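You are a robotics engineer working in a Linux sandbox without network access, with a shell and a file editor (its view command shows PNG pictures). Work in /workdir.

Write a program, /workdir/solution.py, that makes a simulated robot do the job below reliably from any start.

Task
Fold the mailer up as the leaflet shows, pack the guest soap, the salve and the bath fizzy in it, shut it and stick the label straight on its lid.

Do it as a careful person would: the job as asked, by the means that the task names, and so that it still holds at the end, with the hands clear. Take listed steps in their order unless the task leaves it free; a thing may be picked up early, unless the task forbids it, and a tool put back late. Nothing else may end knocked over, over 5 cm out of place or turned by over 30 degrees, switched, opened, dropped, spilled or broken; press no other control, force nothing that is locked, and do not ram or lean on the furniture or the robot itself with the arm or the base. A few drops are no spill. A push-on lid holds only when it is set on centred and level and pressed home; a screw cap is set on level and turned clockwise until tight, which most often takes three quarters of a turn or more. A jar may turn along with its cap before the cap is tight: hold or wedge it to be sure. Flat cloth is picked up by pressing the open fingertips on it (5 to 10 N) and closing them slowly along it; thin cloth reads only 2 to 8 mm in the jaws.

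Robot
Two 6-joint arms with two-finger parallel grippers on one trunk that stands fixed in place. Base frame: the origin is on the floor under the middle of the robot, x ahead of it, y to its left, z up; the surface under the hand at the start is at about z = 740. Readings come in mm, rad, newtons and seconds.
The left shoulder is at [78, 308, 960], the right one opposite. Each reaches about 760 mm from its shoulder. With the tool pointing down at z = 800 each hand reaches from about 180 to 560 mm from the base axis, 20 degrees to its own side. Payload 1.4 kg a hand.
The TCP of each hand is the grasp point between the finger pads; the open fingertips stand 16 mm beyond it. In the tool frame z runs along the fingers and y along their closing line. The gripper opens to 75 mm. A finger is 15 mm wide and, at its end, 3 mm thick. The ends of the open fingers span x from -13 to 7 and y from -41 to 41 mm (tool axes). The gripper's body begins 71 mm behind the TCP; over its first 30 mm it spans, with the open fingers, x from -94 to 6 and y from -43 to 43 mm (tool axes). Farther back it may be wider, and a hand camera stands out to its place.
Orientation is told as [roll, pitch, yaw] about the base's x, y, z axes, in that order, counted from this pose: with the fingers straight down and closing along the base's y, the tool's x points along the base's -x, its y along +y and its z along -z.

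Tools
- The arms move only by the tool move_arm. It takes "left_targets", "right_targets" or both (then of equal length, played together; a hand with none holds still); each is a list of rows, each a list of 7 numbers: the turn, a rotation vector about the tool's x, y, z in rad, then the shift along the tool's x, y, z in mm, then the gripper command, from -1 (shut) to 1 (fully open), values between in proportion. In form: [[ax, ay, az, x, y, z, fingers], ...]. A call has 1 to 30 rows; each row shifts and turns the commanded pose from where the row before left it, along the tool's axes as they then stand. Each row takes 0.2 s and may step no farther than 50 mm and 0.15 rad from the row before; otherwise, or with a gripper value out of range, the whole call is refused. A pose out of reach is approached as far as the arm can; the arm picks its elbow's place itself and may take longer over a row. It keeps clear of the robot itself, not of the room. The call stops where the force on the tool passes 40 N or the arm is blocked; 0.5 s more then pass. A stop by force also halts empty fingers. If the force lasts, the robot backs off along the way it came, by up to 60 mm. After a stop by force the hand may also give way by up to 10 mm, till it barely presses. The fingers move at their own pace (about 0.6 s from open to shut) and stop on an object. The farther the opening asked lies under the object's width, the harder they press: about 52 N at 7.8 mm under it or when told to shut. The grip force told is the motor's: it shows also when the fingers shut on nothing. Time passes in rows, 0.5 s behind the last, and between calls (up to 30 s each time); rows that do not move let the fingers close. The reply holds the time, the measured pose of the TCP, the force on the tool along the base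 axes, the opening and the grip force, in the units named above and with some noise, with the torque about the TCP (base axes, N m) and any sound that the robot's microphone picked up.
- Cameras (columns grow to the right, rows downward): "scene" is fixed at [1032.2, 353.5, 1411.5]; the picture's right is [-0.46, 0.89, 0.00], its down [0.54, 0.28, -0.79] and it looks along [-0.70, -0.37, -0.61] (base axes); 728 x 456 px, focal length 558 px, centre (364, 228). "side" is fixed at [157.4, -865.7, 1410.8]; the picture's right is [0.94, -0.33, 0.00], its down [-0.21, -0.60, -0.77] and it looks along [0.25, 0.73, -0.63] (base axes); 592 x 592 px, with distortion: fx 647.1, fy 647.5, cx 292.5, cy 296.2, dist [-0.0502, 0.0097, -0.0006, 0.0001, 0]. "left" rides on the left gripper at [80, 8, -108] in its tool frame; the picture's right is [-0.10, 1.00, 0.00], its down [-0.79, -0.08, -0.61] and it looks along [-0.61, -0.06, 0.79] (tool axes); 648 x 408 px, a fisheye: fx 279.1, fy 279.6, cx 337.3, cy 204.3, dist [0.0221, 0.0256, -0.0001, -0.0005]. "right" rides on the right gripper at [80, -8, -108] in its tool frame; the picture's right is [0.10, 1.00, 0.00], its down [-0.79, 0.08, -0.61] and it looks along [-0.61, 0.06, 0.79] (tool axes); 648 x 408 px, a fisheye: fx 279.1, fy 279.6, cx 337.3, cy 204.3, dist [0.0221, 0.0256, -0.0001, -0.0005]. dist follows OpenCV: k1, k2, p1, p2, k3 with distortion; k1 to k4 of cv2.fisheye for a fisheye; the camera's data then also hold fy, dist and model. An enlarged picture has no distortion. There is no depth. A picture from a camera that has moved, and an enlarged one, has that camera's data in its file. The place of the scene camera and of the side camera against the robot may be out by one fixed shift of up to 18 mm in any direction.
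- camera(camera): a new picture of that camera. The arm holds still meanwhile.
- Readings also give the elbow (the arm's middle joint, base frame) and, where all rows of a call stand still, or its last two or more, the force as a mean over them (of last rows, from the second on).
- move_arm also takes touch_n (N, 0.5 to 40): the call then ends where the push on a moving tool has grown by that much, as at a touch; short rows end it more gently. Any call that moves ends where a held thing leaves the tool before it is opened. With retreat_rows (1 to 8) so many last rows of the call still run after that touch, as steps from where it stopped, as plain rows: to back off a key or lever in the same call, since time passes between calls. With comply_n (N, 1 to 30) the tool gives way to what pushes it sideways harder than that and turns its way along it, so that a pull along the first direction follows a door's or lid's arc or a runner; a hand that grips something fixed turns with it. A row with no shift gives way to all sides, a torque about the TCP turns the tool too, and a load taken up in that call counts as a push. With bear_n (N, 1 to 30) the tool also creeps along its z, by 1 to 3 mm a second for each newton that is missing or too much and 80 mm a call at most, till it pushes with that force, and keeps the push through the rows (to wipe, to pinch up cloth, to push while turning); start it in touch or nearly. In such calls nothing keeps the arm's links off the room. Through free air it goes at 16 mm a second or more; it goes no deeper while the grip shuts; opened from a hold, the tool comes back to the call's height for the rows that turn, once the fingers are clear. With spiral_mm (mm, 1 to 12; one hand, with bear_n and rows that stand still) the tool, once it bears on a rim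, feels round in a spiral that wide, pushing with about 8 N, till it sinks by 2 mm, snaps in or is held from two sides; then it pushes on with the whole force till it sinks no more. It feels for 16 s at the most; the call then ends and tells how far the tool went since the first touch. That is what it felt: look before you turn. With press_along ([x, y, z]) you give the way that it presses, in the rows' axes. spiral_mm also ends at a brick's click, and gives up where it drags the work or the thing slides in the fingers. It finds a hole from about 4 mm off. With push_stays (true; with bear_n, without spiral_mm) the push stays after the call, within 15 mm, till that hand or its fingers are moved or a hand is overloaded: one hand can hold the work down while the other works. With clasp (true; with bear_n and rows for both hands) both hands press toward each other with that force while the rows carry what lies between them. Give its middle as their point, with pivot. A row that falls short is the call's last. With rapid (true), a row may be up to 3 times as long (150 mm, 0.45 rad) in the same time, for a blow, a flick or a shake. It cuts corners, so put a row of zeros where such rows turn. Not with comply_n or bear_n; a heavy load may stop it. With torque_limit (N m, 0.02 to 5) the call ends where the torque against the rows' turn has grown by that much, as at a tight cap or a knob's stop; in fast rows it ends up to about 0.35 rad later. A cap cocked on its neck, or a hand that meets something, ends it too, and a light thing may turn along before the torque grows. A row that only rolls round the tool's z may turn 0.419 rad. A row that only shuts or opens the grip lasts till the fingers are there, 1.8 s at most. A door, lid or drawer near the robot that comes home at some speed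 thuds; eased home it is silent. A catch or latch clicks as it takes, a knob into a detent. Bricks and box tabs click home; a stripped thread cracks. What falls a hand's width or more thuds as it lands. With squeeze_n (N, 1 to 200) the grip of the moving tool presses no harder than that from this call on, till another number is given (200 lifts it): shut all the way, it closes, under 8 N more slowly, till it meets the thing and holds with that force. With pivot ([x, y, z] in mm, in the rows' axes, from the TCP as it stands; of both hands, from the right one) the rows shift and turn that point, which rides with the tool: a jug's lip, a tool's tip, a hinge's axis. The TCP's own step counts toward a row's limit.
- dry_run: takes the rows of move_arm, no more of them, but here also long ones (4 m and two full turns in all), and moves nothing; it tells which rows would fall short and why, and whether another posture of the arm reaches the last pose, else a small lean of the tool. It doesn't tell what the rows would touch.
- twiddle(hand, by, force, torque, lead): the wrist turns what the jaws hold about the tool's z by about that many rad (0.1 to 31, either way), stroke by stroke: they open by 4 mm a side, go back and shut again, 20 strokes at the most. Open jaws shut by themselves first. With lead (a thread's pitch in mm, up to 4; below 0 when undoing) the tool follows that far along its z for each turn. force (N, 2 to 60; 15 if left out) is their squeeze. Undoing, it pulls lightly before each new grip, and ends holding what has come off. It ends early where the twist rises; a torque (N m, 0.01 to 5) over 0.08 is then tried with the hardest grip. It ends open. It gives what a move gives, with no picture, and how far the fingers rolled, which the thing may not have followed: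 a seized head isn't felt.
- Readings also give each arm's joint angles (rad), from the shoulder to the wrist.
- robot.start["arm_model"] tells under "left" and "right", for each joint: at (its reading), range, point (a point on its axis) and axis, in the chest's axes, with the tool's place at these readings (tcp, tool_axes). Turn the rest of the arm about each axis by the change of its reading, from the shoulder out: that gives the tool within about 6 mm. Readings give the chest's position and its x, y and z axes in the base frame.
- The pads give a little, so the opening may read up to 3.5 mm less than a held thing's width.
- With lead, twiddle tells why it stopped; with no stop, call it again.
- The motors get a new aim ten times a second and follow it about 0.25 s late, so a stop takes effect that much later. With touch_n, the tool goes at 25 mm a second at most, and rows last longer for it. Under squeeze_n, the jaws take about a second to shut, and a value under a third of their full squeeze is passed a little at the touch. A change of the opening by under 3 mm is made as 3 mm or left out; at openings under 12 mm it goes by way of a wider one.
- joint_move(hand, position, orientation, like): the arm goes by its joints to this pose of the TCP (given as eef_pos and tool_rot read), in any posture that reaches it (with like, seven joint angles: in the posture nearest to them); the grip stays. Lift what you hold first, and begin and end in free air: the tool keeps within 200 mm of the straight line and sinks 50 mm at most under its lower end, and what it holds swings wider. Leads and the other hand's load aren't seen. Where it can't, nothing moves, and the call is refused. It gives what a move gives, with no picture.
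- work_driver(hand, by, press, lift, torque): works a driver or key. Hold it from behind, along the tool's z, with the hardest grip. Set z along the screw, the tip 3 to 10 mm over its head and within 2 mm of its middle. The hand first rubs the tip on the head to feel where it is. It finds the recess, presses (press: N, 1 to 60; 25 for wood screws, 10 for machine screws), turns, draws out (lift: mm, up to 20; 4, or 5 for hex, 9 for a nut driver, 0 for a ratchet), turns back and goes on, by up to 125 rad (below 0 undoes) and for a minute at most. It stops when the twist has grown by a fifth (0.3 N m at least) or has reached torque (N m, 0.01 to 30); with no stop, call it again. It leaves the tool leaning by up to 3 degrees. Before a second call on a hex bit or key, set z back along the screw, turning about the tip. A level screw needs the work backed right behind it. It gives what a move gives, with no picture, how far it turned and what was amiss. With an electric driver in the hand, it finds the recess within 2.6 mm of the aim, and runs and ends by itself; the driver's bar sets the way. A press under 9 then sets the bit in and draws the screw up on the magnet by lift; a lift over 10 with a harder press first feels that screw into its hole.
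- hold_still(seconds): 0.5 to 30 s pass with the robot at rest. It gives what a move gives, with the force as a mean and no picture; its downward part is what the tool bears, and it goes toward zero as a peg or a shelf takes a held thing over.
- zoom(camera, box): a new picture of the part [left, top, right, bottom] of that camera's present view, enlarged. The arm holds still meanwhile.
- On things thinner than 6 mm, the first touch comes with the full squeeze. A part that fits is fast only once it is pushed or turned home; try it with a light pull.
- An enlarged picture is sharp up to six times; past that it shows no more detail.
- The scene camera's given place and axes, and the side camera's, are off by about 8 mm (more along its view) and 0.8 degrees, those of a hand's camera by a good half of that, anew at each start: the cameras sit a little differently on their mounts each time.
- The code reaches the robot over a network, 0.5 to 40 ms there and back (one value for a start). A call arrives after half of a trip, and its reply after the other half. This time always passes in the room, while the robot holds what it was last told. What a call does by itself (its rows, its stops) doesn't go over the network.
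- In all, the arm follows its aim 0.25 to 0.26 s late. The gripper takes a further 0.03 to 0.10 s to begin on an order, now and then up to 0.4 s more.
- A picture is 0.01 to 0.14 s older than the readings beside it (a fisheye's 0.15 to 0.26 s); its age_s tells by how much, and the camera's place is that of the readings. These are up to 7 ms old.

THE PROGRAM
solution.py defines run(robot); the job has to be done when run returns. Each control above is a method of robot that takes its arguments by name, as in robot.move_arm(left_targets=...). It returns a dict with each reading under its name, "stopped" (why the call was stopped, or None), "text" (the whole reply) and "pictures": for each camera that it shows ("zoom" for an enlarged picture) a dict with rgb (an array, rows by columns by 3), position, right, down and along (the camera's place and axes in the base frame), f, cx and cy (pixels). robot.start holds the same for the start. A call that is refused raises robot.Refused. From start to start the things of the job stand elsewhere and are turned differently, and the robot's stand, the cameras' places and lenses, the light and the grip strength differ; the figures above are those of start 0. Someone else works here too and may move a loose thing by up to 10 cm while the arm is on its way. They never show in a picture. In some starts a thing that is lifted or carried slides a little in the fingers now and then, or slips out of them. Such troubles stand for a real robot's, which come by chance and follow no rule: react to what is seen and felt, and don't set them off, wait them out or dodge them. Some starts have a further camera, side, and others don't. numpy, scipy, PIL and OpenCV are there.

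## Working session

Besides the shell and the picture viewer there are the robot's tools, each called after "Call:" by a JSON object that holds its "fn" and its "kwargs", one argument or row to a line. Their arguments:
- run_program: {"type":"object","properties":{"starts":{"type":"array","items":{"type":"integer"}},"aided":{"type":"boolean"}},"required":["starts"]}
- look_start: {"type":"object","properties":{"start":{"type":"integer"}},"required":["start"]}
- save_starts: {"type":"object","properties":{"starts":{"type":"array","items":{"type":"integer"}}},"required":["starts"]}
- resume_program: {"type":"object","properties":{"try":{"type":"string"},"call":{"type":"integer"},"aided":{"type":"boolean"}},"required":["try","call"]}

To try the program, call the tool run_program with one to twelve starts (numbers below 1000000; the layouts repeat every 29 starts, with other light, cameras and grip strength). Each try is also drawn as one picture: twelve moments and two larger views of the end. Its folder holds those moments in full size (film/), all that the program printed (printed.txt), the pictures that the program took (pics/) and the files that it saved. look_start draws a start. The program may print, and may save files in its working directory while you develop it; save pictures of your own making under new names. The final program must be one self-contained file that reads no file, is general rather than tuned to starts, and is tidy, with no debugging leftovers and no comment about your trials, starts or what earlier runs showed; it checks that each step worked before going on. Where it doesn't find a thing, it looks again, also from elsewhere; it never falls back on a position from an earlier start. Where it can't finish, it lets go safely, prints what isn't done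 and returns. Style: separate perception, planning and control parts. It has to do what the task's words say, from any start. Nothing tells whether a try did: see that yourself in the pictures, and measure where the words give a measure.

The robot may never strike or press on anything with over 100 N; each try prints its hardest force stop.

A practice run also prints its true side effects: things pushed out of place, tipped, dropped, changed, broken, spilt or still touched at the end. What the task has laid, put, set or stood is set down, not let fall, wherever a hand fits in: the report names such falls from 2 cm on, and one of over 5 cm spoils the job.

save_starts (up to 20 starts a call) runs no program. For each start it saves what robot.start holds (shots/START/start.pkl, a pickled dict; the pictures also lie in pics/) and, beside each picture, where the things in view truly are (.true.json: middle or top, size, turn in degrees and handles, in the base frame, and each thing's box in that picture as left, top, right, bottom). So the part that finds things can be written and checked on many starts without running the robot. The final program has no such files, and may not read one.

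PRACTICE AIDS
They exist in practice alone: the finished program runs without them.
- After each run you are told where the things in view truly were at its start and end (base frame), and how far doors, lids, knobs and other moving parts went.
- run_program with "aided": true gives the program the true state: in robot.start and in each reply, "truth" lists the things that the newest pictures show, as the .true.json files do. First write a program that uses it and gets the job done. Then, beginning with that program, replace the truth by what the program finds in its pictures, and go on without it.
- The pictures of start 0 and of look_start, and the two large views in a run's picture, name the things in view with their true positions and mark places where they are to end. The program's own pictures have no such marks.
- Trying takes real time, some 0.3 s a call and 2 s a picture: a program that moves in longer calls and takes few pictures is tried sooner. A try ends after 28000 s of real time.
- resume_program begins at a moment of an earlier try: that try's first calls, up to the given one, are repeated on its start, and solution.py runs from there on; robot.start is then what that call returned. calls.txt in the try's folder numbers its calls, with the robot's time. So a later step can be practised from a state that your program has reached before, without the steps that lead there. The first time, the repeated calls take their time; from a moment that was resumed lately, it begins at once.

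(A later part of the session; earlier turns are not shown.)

```bash
cd /workdir && ./last.sh 5 300 | sed -E 's/ [lr](t|i|o|fe|be)=[0-9]+//g; s/L\[-3[^R]*//'
```

```text
runs/069_start3 12:58
c2 t550 #316 R[ 30.3   5.6 107.3] F[-1.  2.  4.] g7.0 | tuck=172 lid=47 rf=92 front=90 back=91 lf=92 | box [393. -21. 742. -88.   1.]
c3 t552 #317 R[29.1 -4.5 97.9] F[ 1. -1.  3.] g14.3 | tuck=163 lid=52 rf=92 front=90 back=91 lf=92 | box [387. -21. 741. -90.   0.]
c4 t553 #318 R[ 28.7 -15.   86.2] F[0. 2. 6.] g24.1 | tuck=149 lid=60 rf=92 front=90 back=91 lf=92 | box [385. -21. 741. -90.   0.]
c5 t554 #320 R[ 28.6 -24.4  83.8] F[ 0.  1. -1.] g36.1 | tuck=129 lid=61 rf=92 front=90 back=91 | box [383. -21. 741. -90.   0.]
c6 t555 #321 R[ 28.8 -32.1  86.9] F[ 1. -1.  1.] g45.9 | tuck=108 lid=60 rf=92 front=90 back=91 | box [380. -21. 741. -90.   0.]
c7 t556 #322 R[ 29.4 -39.4  88.2] F[ 3. -4.  3.] g56.3 | tuck=104 lid=64 rf=92 front=90 back=91 | box [379. -21. 741. -91.   0.]
c8 t557 #324 R[ 28.9 -44.3  74.9] F[1. 2. 4.] g56.3 | tuck=104 lid=76 rf=92 front=90 back=91 | box [379. -21. 741. -91.   0.]
c9 t558 #325 R[ 28.9 -47.1  60.6] F[ 3. -2.  4.] g56.6 | lid=89 tuck=103 front=89 rf=92 back=91 | box [379. -21. 741. -91.   0.]
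c10 t559 #326 R[ 31.4 -48.3  56.7] F[-2.  3. 12.] g56.3 | lid=92 tuck=103 front=89 rf=92 back=91 | box [378. -22. 741. -91.   0.]
observe [373. -23. 741. -92.   0.] {}
up t564 #329 R[ 34.3 -37.5 150. ] F[ 0. -0. -3.] g56.3 | tuck=104 lid=54 rf=92 front=89 lf=92 | box [373. -23. 741. -92.   0.]
observe [373. -23. 741. -92.   0.] {}
end t568 #331 R[288.3 -72.1 220.6] F[0. 4. 0.] g0.0 | rf=92 lf=92 tuck=104 | box [373. -23. 741. -92.   0.]
CHECKPOINT end call 333
```

View /workdir/tmp/m.png

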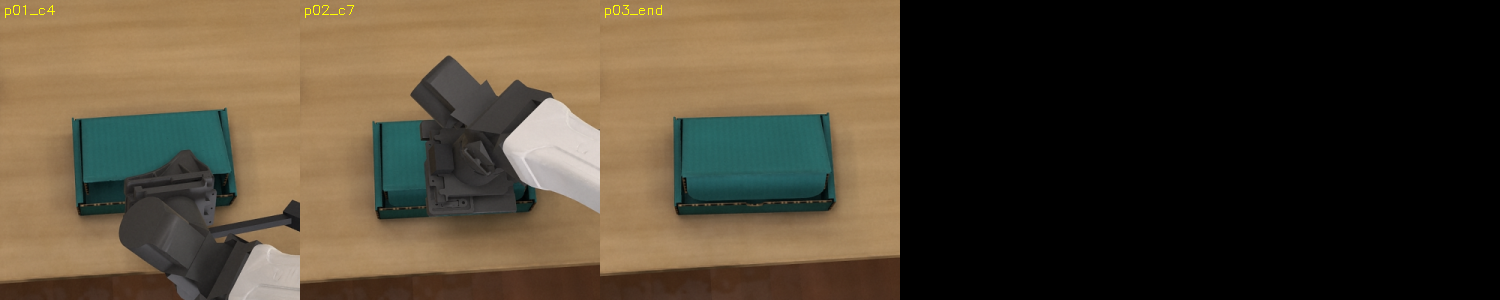

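```bash
cd /workdir && wc -l src/*.py && cat src/00_head.py src/10_mailer.py
```

```text
  103 src/00_head.py
   69 src/10_mailer.py
  144 src/20_arm.py
  173 src/30_view.py
   51 src/40_plan.py
   89 src/42_room.py
  308 src/45_folds.py
  138 src/50_control.py
  210 src/60_job.py
 1285 total
"""Fold a gift mailer, pack it, shut it and label it.

Lengths are in mm.  A pose is a 4 x 4 matrix.  A hand's pose is that of its fingertips, with the
tool's axes.  The box frame lies on the table under the middle of the mailer's bottom, with X to
the right and Y towards the lid.
"""
import contextlib
import copy
import functools
import itertools

import cv2
import numpy as np
from scipy import ndimage
from scipy.optimize import least_squares
from scipy.spatial.distance import cdist

TABLE_Z = 740.0
HANDS = ("left", "right")
SIDE = {"left": -1, "right": 1}
OTHER = {"left": "right", "right": "left"}
RIGHTWARD, FORWARD, DOWN = np.diag([1.0, -1.0, -1.0])


class Failure(Exception):
    """A step that could not be done."""


# ======================================================================================
# Geometry
# ======================================================================================

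def unit(v):
    v = np.asarray(v, float)
    return v / (np.linalg.norm(v, axis=-1, keepdims=True) + 1e-12)


def sind(degrees):
    return np.sin(np.radians(degrees))


def cosd(degrees):
    return np.cos(np.radians(degrees))


def rotation(vector):
    return cv2.Rodrigues(np.asarray(vector, float))[0]


def rotation_vector(matrix):
    axis = np.array([matrix[2, 1] - matrix[1, 2], matrix[0, 2] - matrix[2, 0],
                     matrix[1, 0] - matrix[0, 1]]) / 2
    sine = np.linalg.norm(axis)
    return axis * np.arctan2(sine, (np.trace(matrix) - 1) / 2) / max(sine, 1e-12)


def pose(position=(0, 0, 0), axes=None):
    result = np.eye(4)
    result[:3, 3] = position
    if axes is not None:
        result[:3, :3] = axes
    return result


def inverse(frame):
    return pose(-frame[:3, :3].T @ frame[:3, 3], frame[:3, :3].T)


def apply(frame, points):
    return np.asarray(points, float) @ frame[:3, :3].T + frame[:3, 3]


def on_table(x, y, yaw):
    """The frame that lies on the table at x, y, turned by yaw degrees."""
    return pose((x, y, TABLE_Z), rotation((0, 0, np.radians(yaw))))


def place_of(frame):
    """x, y and yaw of a frame that lies on the table."""
    return np.array([frame[0, 3], frame[1, 3], np.degrees(np.arctan2(frame[1, 0], frame[0, 0]))])


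def turn_about(point, axis, degrees):
    axes = rotation(unit(axis) * np.radians(degrees))
    return pose(point - axes @ np.asarray(point, float), axes)


def blend(first, second, share):
    turn = rotation_vector(first[:3, :3].T @ second[:3, :3])
    return pose(first[:3, 3] + share * (second[:3, 3] - first[:3, 3]),
                first[:3, :3] @ rotation(share * turn))


def separation(first, second):
    """Distance (mm) and angle (rad) between two poses."""
    return (np.linalg.norm(first[:3, 3] - second[:3, 3]),
            np.linalg.norm(rotation_vector(first[:3, :3].T @ second[:3, :3])))


def arc(x, y, radius, start, end, count=5):
    return [(x + radius * cosd(a), y + radius * sind(a)) for a in np.linspace(start, end, count)]


# ======================================================================================
# The mailer: its panels as they lie in the flat blank
# ======================================================================================

CARD, DOUBLE_WALL = 3.0, 9.8


class Panel:
    """A stiff piece of the blank; it rises about a crease through `hinge` on its parent."""

    def __init__(self, parent, hinge, outward, outline):
        self.parent = parent
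        self.hinge = np.array([*hinge, CARD / 2])
        self.axis = np.cross([*outward, 0], [0, 0, 1.0])
        self.outline = np.array(outline, float)

    def samples(self, step=16):
        """Points that are spread evenly over the panel."""
        low, high = self.outline.min(0), self.outline.max(0)
        xs, ys = (np.linspace(a, b, 2 + int((b - a) / step)) for a, b in zip(low, high))
        return [(x, y, CARD / 2) for x in xs for y in ys
                if cv2.pointPolygonTest(self.outline.astype(np.float32), (x, y), True) > -4]


def make_panels():
    def both_halves(half):
        return half + [(-x, y) for x, y in half[::-1] if abs(x) > 1e-6]

    panels = {
        "bottom": Panel(None, (0, 0), (0, 1), both_halves([(98, -56.5), (98, 56.5)])),
        "front": Panel("bottom", (0, -56.5), (0, -1),
                       both_halves(arc(0, -114.3, 11, 90, 0) + [(95, -114.3), (95, -56.5)])),
        "back": Panel("bottom", (0, 56.5), (0, 1), both_halves([(95, 56.5), (95, 114.3)])),
        "lid": Panel("back", (0, 114.3), (0, 1), both_halves([(87, 114.3), (87, 223)])),
        "tuck": Panel("lid", (0, 223), (0, 1), both_halves([(82, 223)] + arc(60, 252, 22, 0, 90))),
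    }
    ear = [(95, 59.5), (142, 59.5), (147, 64.5), (147, 96), (122, 110), (95, 112)]
    wings = [
        ("front ear", "front", 95, [(x, -y) for x, y in ear[::-1]]),
        ("back ear", "back", 95, ear),
        ("outer", "bottom", 98, [(98, -56.5), (101, -57.7), (156, -57.7), (156, 57.7),
                                 (101, 57.7), (98, 56.5)]),
        ("top", "{} outer", 156, [(156, -54), (163, -54), (163, 54), (156, 54)]),
        ("inner", "{} top", 163, [(163, -54), (218.5, -50.5), (218.5, 50.5), (163, 54)]),
        ("flap", "lid", 87, [(87, 116), (95, 117.5), (105, 123), (115, 132.5), (125, 145.5),
                             (135, 162), (135, 199), (87, 216)]),
    ]
    for hand, side in SIDE.items():
        for name, parent, crease, outline in wings:
            panels[f"{hand} {name}"] = Panel(parent.format(hand), (side * crease, 0), (side, 0),
                                             [(side * x, y) for x, y in outline[::side]])
    return panels


PANELS = make_panels()
SLOTS = [np.array([(89, 18), (93.5, 18), (93.5, 41), (89, 41)]) * (sx, sy)
         for sx in (-1, 1) for sy in (-1, 1)]


def panel_frames(angles):
    """Where each panel of the flat blank is carried by the given crease angles (degrees)."""
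    frames = {"bottom": np.eye(4)}
    for name, panel in PANELS.items():
        if panel.parent:
            frames[name] = frames[panel.parent] @ turn_about(panel.hinge, panel.axis,
                                                             angles.get(name, 0.0))
    return frames
```

```bash
cd /workdir && cat src/45_folds.py
```

```text
# The strokes below are laid out in the box frame for the right hand; `for_hand` mirrors them.

class Waypoint:
    """Where a hand is to be, how far open, and with what force (N) it is to push there.

    With `finger`, the position is that of the inner face of the finger that lies in that direction.
    """

    def __init__(self, position, heading, lean=(0, 0), opening=0.0, force=(0, 0, 0), finger=None):
        self.pose = grip(position, heading, lean)
        if finger is not None:
            self.pose = self.pose @ pose((0, -np.sign(self.pose[:3, 1] @ finger) * opening / 2, 0))
        self.opening = opening
        self.force = np.array(force, float)

    def but(self, shift=(0, 0, 0), back=0.0, **changes):
        """A copy that is shifted, drawn back along the fingers, or otherwise changed."""
        result = copy.copy(self)
        vars(result).update(changes)
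        result.pose = pose(shift) @ result.pose @ pose((0, 0, -back))
        return result

    def against(self, direction, newtons=0.0):
        """A copy whose fingertips' foremost corner in that direction, not their middle, is there."""
        reach = np.abs(np.asarray(direction) @ self.pose[:3, :2]) @ (TIP_WIDTH / 2, TIP_THICKNESS)
        return self.but(-reach * np.asarray(direction), force=newtons * np.asarray(direction))


def for_hand(hand, stroke):
    if hand == "right":
        return stroke
    flip = np.diag([-1.0, 1.0, 1.0, 1.0])
    return [step.but(pose=flip @ step.pose @ MIRROR, force=flip[:3, :3] @ step.force) for step in stroke]


def pushing_panel(name, spot, angles, heading, lean, newtons=0.0):
    """Shut fingertips on the outer face of a panel, at a spot given as in the flat blank."""
    frame = panel_frames(angles)[name]
    return Waypoint(apply(frame, (*spot, 0)), heading, lean).against(frame[:3, 2], newtons)


def pin_down(spot, heading, lean, against=(0, 0)):
    """A fingertip comes down on the flat card and keeps it from sliding."""
    touch = Waypoint((*spot, CARD), heading, lean).against(DOWN)
    stroke = [touch.but((0, 0, 70)), touch.but((0, 0, 6)), touch.but(force=15 * DOWN)]
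    return stroke + any(against) * [touch.but(force=20 * DOWN + 6 * np.array([*against, 0]))]


def plan_pin(room, hand, box, spots, obstacles, against=(0, 0)):
    """The most upright pin, on the earliest of these spots, that leaves the arm enough room."""
    def merit(choice):
        rank, heading, *lean = choice
        above, low = (box @ step.pose for step in for_hand(hand, pin_down(spots[rank], heading, lean)[:2]))
        angles = joint_angles(hand, low)
        space = min(room.margin(hand, above), room.margin(hand, low), gap_between(arm_balls(hand, angles), obstacles),
                    gap_between(arm_balls(hand, angles, 0.0, 30), obstacles) + 8)
        return min(space, 22) - 0.1 * np.hypot(*lean) - 0.01 * abs(heading) - 2 * rank

    rank, heading, *lean = best = max(itertools.product(range(len(spots)), range(-90, 31, 15), range(0, 49, 8),
                                                        range(-32, 9, 8)), key=merit)
    print("pin", hand, spots[rank], heading, lean, round(merit(best)))
    return pin_down(spots[rank], heading, lean, against)


def drag(motion):
    """For each hand, the stroke that slides the mailer over the table by pressing on its bottom."""
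    strokes = {}
    for hand, side in SIDE.items():
        touch = Waypoint((70, 0, CARD), -60, (8, -12)).against(DOWN)
        x, y, turn = place_of(motion) * (side, 1, side) * DRAG_EXCESS
        poses = [pose((share * x, share * y, 0), rotation((0, 0, np.radians(share * turn)))) @ touch.pose
                 for share in np.linspace(0, 1, 5)]
        pull = 6 * (DOWN + 0.6 * unit(poses[-1][:3, 3] - poses[0][:3, 3]))
        end = touch.but(pose=poses[-1])
        strokes[hand] = ([touch.but((0, 0, 90)), touch.but((0, 0, 6)), touch.but(force=6 * DOWN)]
                         + [touch.but(pose=p, force=pull) for p in poses]
                         + [end.but((0, 0, 6)), end.but((0, 0, 90))])
    return strokes


def lift_edge(edge, outward, heading, length, degrees):
    """One finger presses against a flat panel's cut edge and, by friction, bends it up a little."""
    outward = np.array([*outward, 0.0])
    touch = Waypoint((*edge, 0.5), heading, 11 * outward[:2], FORK, finger=outward)
    beside = touch.but(4 * outward)
    stroke = [beside.but((0, 0, 60)), beside.but((0, 0, 5)), beside.but(force=4 * DOWN)]
    stroke += [touch.but(force=press * DOWN - thrust * outward)
               for press, thrust in ((5, 4), (5, 8), (10, 8), (11, THRUST), (7, THRUST), (3, THRUST))]
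    for angle in np.linspace(0, degrees, 5):
        along = cosd(angle) * outward - sind(angle) * DOWN
        stroke.append(touch.but(length * (along - outward), force=-THRUST * along))
    slack = stroke[-1].but(force=np.zeros(3))
    return stroke + 7 * stroke[-1:] + [slack, beside.but(8 * outward - 0.7 * slack.pose[2, 3] * DOWN)]


def scoop_flap():
    """One finger goes in under the bent-up flap."""
    def fork(x, z, lean):
        return Waypoint((x, 175, z), -90, (lean, 0), FORK, finger=RIGHTWARD)

    return [fork(146, 20, 25), fork(143, 3, 35), fork(124, 3, 38), fork(112, 11, 40), fork(103, 16, 40)]


def holding_flap(wall, flap, slant, opening=0.0, newtons=0.0):
    """Fingers round a lid flap; at no slant they come from the side, at 90 degrees from the tuck."""
    spot = np.array([107, 175, CARD / 2])
    frames = panel_frames({"back": wall, "right flap": flap})
    flat = Waypoint(spot, -90, (90, 0), opening, newtons * frames["back"][:3, 2])
    return flat.but(pose=frames["right flap"] @ turn_about(spot, (0, 0, 1), slant) @ flat.pose)


def swing_lid(start, end, opening=0.0, effort=1 / 36):
    """The hand on the flap goes from one (wall, flap, slant) to another."""
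    return [holding_flap(*hold, opening, effort * hold[0]) for hold in np.linspace(start, end, 8)]


def has_room(room, hand, box, stroke, least=14):
    return all(room.margin(hand, box @ step.pose) > least for step in for_hand(hand, stroke))


def plan_heave(room, hand, box, goal):
    """The holds with which a hand takes the flat lid, bends it up, lets it rest and, at `goal`, leans it back."""
    for wall, slant, flap in itertools.product(range(94, 50, -4), range(-10, 55, 4), range(40, -1, -8)):
        bent = np.array([wall, flap, slant])
        if has_room(room, hand, box, [holding_flap(*bent)]):
            for flat in ((0, first, slant) for first in range(50, 66, 5)):
                slack, leant = (flat + (bent - flat) * (sprung_back(wall) - less) / wall for less in (0, 25))
                slack[1] = 25
                if (has_room(room, hand, box, swing_lid(flat, bent))
                        and has_room(room, hand, goal, swing_lid(slack, leant))):
                    return flat, bent, slack, leant
    raise Failure("the lid's flap is out of reach")


def plan_second_heave(room, hand, box):
    """The holds with which a hand takes the half-raised lid, bends it over, flattens the flap and lets it rest."""
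    for wall, last, slant, flap in itertools.product(range(116, 80, -4), range(76, 89, 4), range(22, 51, 4), (24, 32, 40)):
        start, bent, slack = (56, flap, slant), (wall, -7, slant), (last, 0, slant)
        if has_room(room, hand, box, leave_flap(slack) + swing_lid(bent, slack) + swing_lid(start, bent), 10):
            return start, bent, slack
    raise Failure("the back wall can't be bent over here")


def leave_flap(hold):
    return [holding_flap(*hold, 50).but(back=back) for back in (0, 45)]


def catch_front_wall():
    """One finger presses the raised wall down to a known height, the other goes in under its edge."""
    def fork(y, z, opening, lean=25):
        return Waypoint((66, y, z), 0, (10, -lean), opening, finger=FORWARD)

    return [fork(-124, 85, 65), fork(-126, 17, 48), fork(-100, 12, 44), fork(-96, 17, 24), fork(-82, 32, 8),
            fork(-74, 38, 0)]


def holding_front(angle, radius=36.0, opening=0.0, x=60.0, slant=34.0):
    """Fingers that pinch the front wall from above, their tips `radius` from its crease."""
    spot = np.array([x, -56.5 - radius, CARD / 2])
    flat = Waypoint(spot, 0, (0, -90), opening)
    return flat.but(pose=panel_frames({"front": angle})["front"] @ turn_about(spot, (0, 0, 1), slant) @ flat.pose)


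def anchor_front_wall(angle):
    """The half-raised wall is held down on the table, by a hand that leans away from the lid."""
    return holding_front(angle, 42, 0, 66, 14).but(force=4 * DOWN)


def pushing_front_ear(wall, ear):
    heading, *lean = (np.interp(ear, (-25, 142), ends) for ends in ((-45, 0), (30, 16), (-5, 0)))
    return pushing_panel("right front ear", (133, -84), {"front": wall, "right front ear": ear}, heading, lean,
                         max(ear, 0) / 75)


def pushing_back_ear(wall, ear, name="right back ear", spot=(134, 89)):
    heading, *lean = (np.interp(ear, (-25, 50, 142), values) for values in
                      ((-95, -78, -10 - 1.3 * wall), (38, 38, 46), (30 - 0.4 * wall, -30, -30)))
    return pushing_panel(name, spot, {"back": wall, name: ear}, heading, lean, max(ear, 0) / 75)


def pushing_flap(wall, flap):
    step = pushing_back_ear(wall, flap, "right flap", (124, 178))
    return step.but(force=3.5 * step.force)


def fold_ear(name, wall, degrees):
    """The stroke that pushes a wall's ear or the lid's flap round, and the one that leaves it."""
    push = functools.partial({"front": pushing_front_ear, "back": pushing_back_ear, "lid": pushing_flap}[name], wall)
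    approach = [(25, -15, 60)] if name == "front" else [(45, 0, 60), (25, 0, 5)]
    slack = sprung_back(degrees) - 25
    clear = push(slack).but((0, 0, 25), back=30)
    return ([*map(push(-25).but, approach), *map(push, np.linspace(-25, degrees, 9))],
            [*map(push, np.linspace(degrees, slack, 4)), clear, clear.but((30, 0, 50))])


def bridging_ears(wall, newtons=0.0):
    """The rear finger's slanting edge lies on the back ear's; with the wall up the other lies on the front ear's."""
    spot = apply(panel_frames({"back": wall, "right back ear": 90})["right back ear"], (138, 101, CARD / 2))
    step = Waypoint(spot - (0, 4, 0), -180, (47, 0), 24, newtons * DOWN, finger=-FORWARD)
    return step.but(pose=step.pose @ pose((17, 0, 15)))


def stand_back_wall(wall):
    """The fingers follow the back ear down and forward, till they bear on both ears."""
    return [bridging_ears(wall).but((20, 0, 40)), bridging_ears(wall).but((0, 0, 5))] + [
        bridging_ears(angle, newtons) for angle, newtons in np.linspace((wall, 4), (87, 9), 5)] + [bridging_ears(87, 16)]


def holding_ears(opening=0.0):
    """Fingers that pinch the ends of both ears."""
    return Waypoint((95, 8, 8), -90, (0, -28), opening)


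def inner_wall(outer, bend):
    return panel_frames({"right outer": outer, "right top": bend / 2, "right inner": bend / 2})["right inner"]


def holding_wing(outer, bend, opening=0.0):
    """Fingers that pinch the wing's free end."""
    flat = Waypoint((200, 0, CARD / 2), -90, (90, 0), opening)
    slant = turn_about(flat.pose[:3, 3], DOWN, outer / 3.5)
    return flat.but(pose=inner_wall(outer, bend) @ slant @ flat.pose, force=-RIGHTWARD * outer / 30)


def scoop_wing():
    """One finger goes in under the wing's bent-up end."""
    def fork(x, z, lean):
        return Waypoint((x, 0, z), -90, (lean, 0), FORK, finger=RIGHTWARD)

    return [fork(230, 60, 28), fork(230, 12, 28), fork(204, 9, 34), fork(197, 16, 38),
            holding_wing(12, 42, 14), holding_wing(12, 42)]


def raise_wing():
    return [holding_wing(outer, bend) for outer, bend in np.linspace((12, 42), (92, 8), 7)]


def leave_wing():
    slack = holding_wing(56, 18).but(force=np.zeros(3))
    return [holding_wing(74, 14), slack, slack.but(opening=20), slack.but(back=32, opening=20)]


def roll_wing():
    """The inner finger pushes the wing up and over, till it stands between the fingers like a roof."""
    def lead(outer, bend, lean, opening, reach=33):
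        return Waypoint(apply(inner_wall(outer, bend), (163 + reach, -18, 0)), -90, (lean, -21), opening,
                        finger=-RIGHTWARD)

    return [lead(35, 15, 20, 0, 74), lead(35, 15, 25, 0), lead(53, 22, 25, 30), lead(72, 45, 25, 55),
            lead(82, 70, 28, 58), lead(82, 100, 28, 58), lead(84, 108, 26, 48),
            lead(89, 120, 18, 40, 34), lead(90, 140, 5, 33, 37)]


def squeeze_wing():
    """The fingers close the roof into a double wall without dragging its tabs on the floor."""
    return [Waypoint((x, -18, z), -90, (lean, -21), opening, finger=-RIGHTWARD)
            for x, z, lean, opening in ((74, 22, -5, 29), (80, 24, -2, 22), (86, 26, 1, 15), (90, 26, 2, DOUBLE_WALL))]


def holding_side(newtons=0.0, rock=0.0):
    """Fingers that pinch a double wall and push it down."""
    return Waypoint((94.5, -18, 24), -90, (0, rock - 21), 0.0, newtons * DOWN)


def pressing_side(newtons):
    """Shut fingertips come down on top of a double wall."""
    touch = Waypoint((92, -8, 61), -30, (0, -8))
    return [touch.but((0, 0, 35)), touch.but((0, 0, 5)), touch.but(force=newtons * DOWN)]


def holding_tuck(lid, tuck, slant, radius=12.0, opening=0.0):
    """Fingers that pinch the tuck, their tips `radius` from its crease: below zero they clamp the lid, too."""
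    spot = np.array([32, 223 + radius, CARD / 2])
    flat = Waypoint(spot, 0, (0, 90), opening)
    frame = panel_frames({"back": 89, "lid": lid, "tuck": tuck})["tuck"]
    return flat.but(pose=frame @ turn_about(spot, DOWN, slant) @ flat.pose)


def straddling_tuck(lid, tuck, opening, lean):
    """The front finger is on the tuck, the other one behind the lid."""
    frame = panel_frames({"back": 89, "lid": lid, "tuck": tuck})["tuck"]
    return Waypoint(apply(frame, (36, 265, 0)), 0, (15, lean), opening, finger=FORWARD)


def steadying_lid(opening=0.0):
    """Fingers that pinch a folded flap from the front, below the tuck's way."""
    return holding_flap(89, 92, 22, opening).but((0, -8, -22))


def roll_tuck():
    """The front finger pushes the half-bent tuck round, till both fingers squeeze it flat on the lid."""
    steps = [straddling_tuck(*step) for step in ((0, 44, 50, -28), (2, 70, 60, -24), (3, 100, 60, -18),
                                                 (3, 125, 55, -10), (3, 150, 34, -7))]
    return [steps[0].but((0, 8, 12), back=15), *steps, holding_tuck(5, 0, 15, -39, 14), holding_tuck(5, 0, 15, -39)]


def pressing_lid(lid, radius, opening=0.0, lean=0.0, newtons=0.0):
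    """The rear finger is on the lid, `radius` from its hinge."""
    spot = apply(panel_frames({"back": 89, "lid": lid})["lid"], (30, 114.3 + radius, 0))
    return Waypoint(spot, 0, (12, lean), opening, newtons * DOWN, finger=-FORWARD)


def lower_lid():
    """The lid is swung down by its flattened tuck, which is let go only once it is inside the front wall."""
    return [holding_tuck(lid, 0, 15, -39).but(force=3 * DOWN) for lid in (10, 25, 48)] + [
        pressing_lid(*step) for step in ((58, 71, 16, -50, 3), (67, 74, 24, -50, 3), (68, 77, 36, -34, 3),
                                         (69, 79, 46, -15, 3), (72, 80, 56, 0, 3), (82, 80, 56, 0, 4),
                                         (91, 80, 56, 0, 6), (91, 80, 56, 0, 20))]
```

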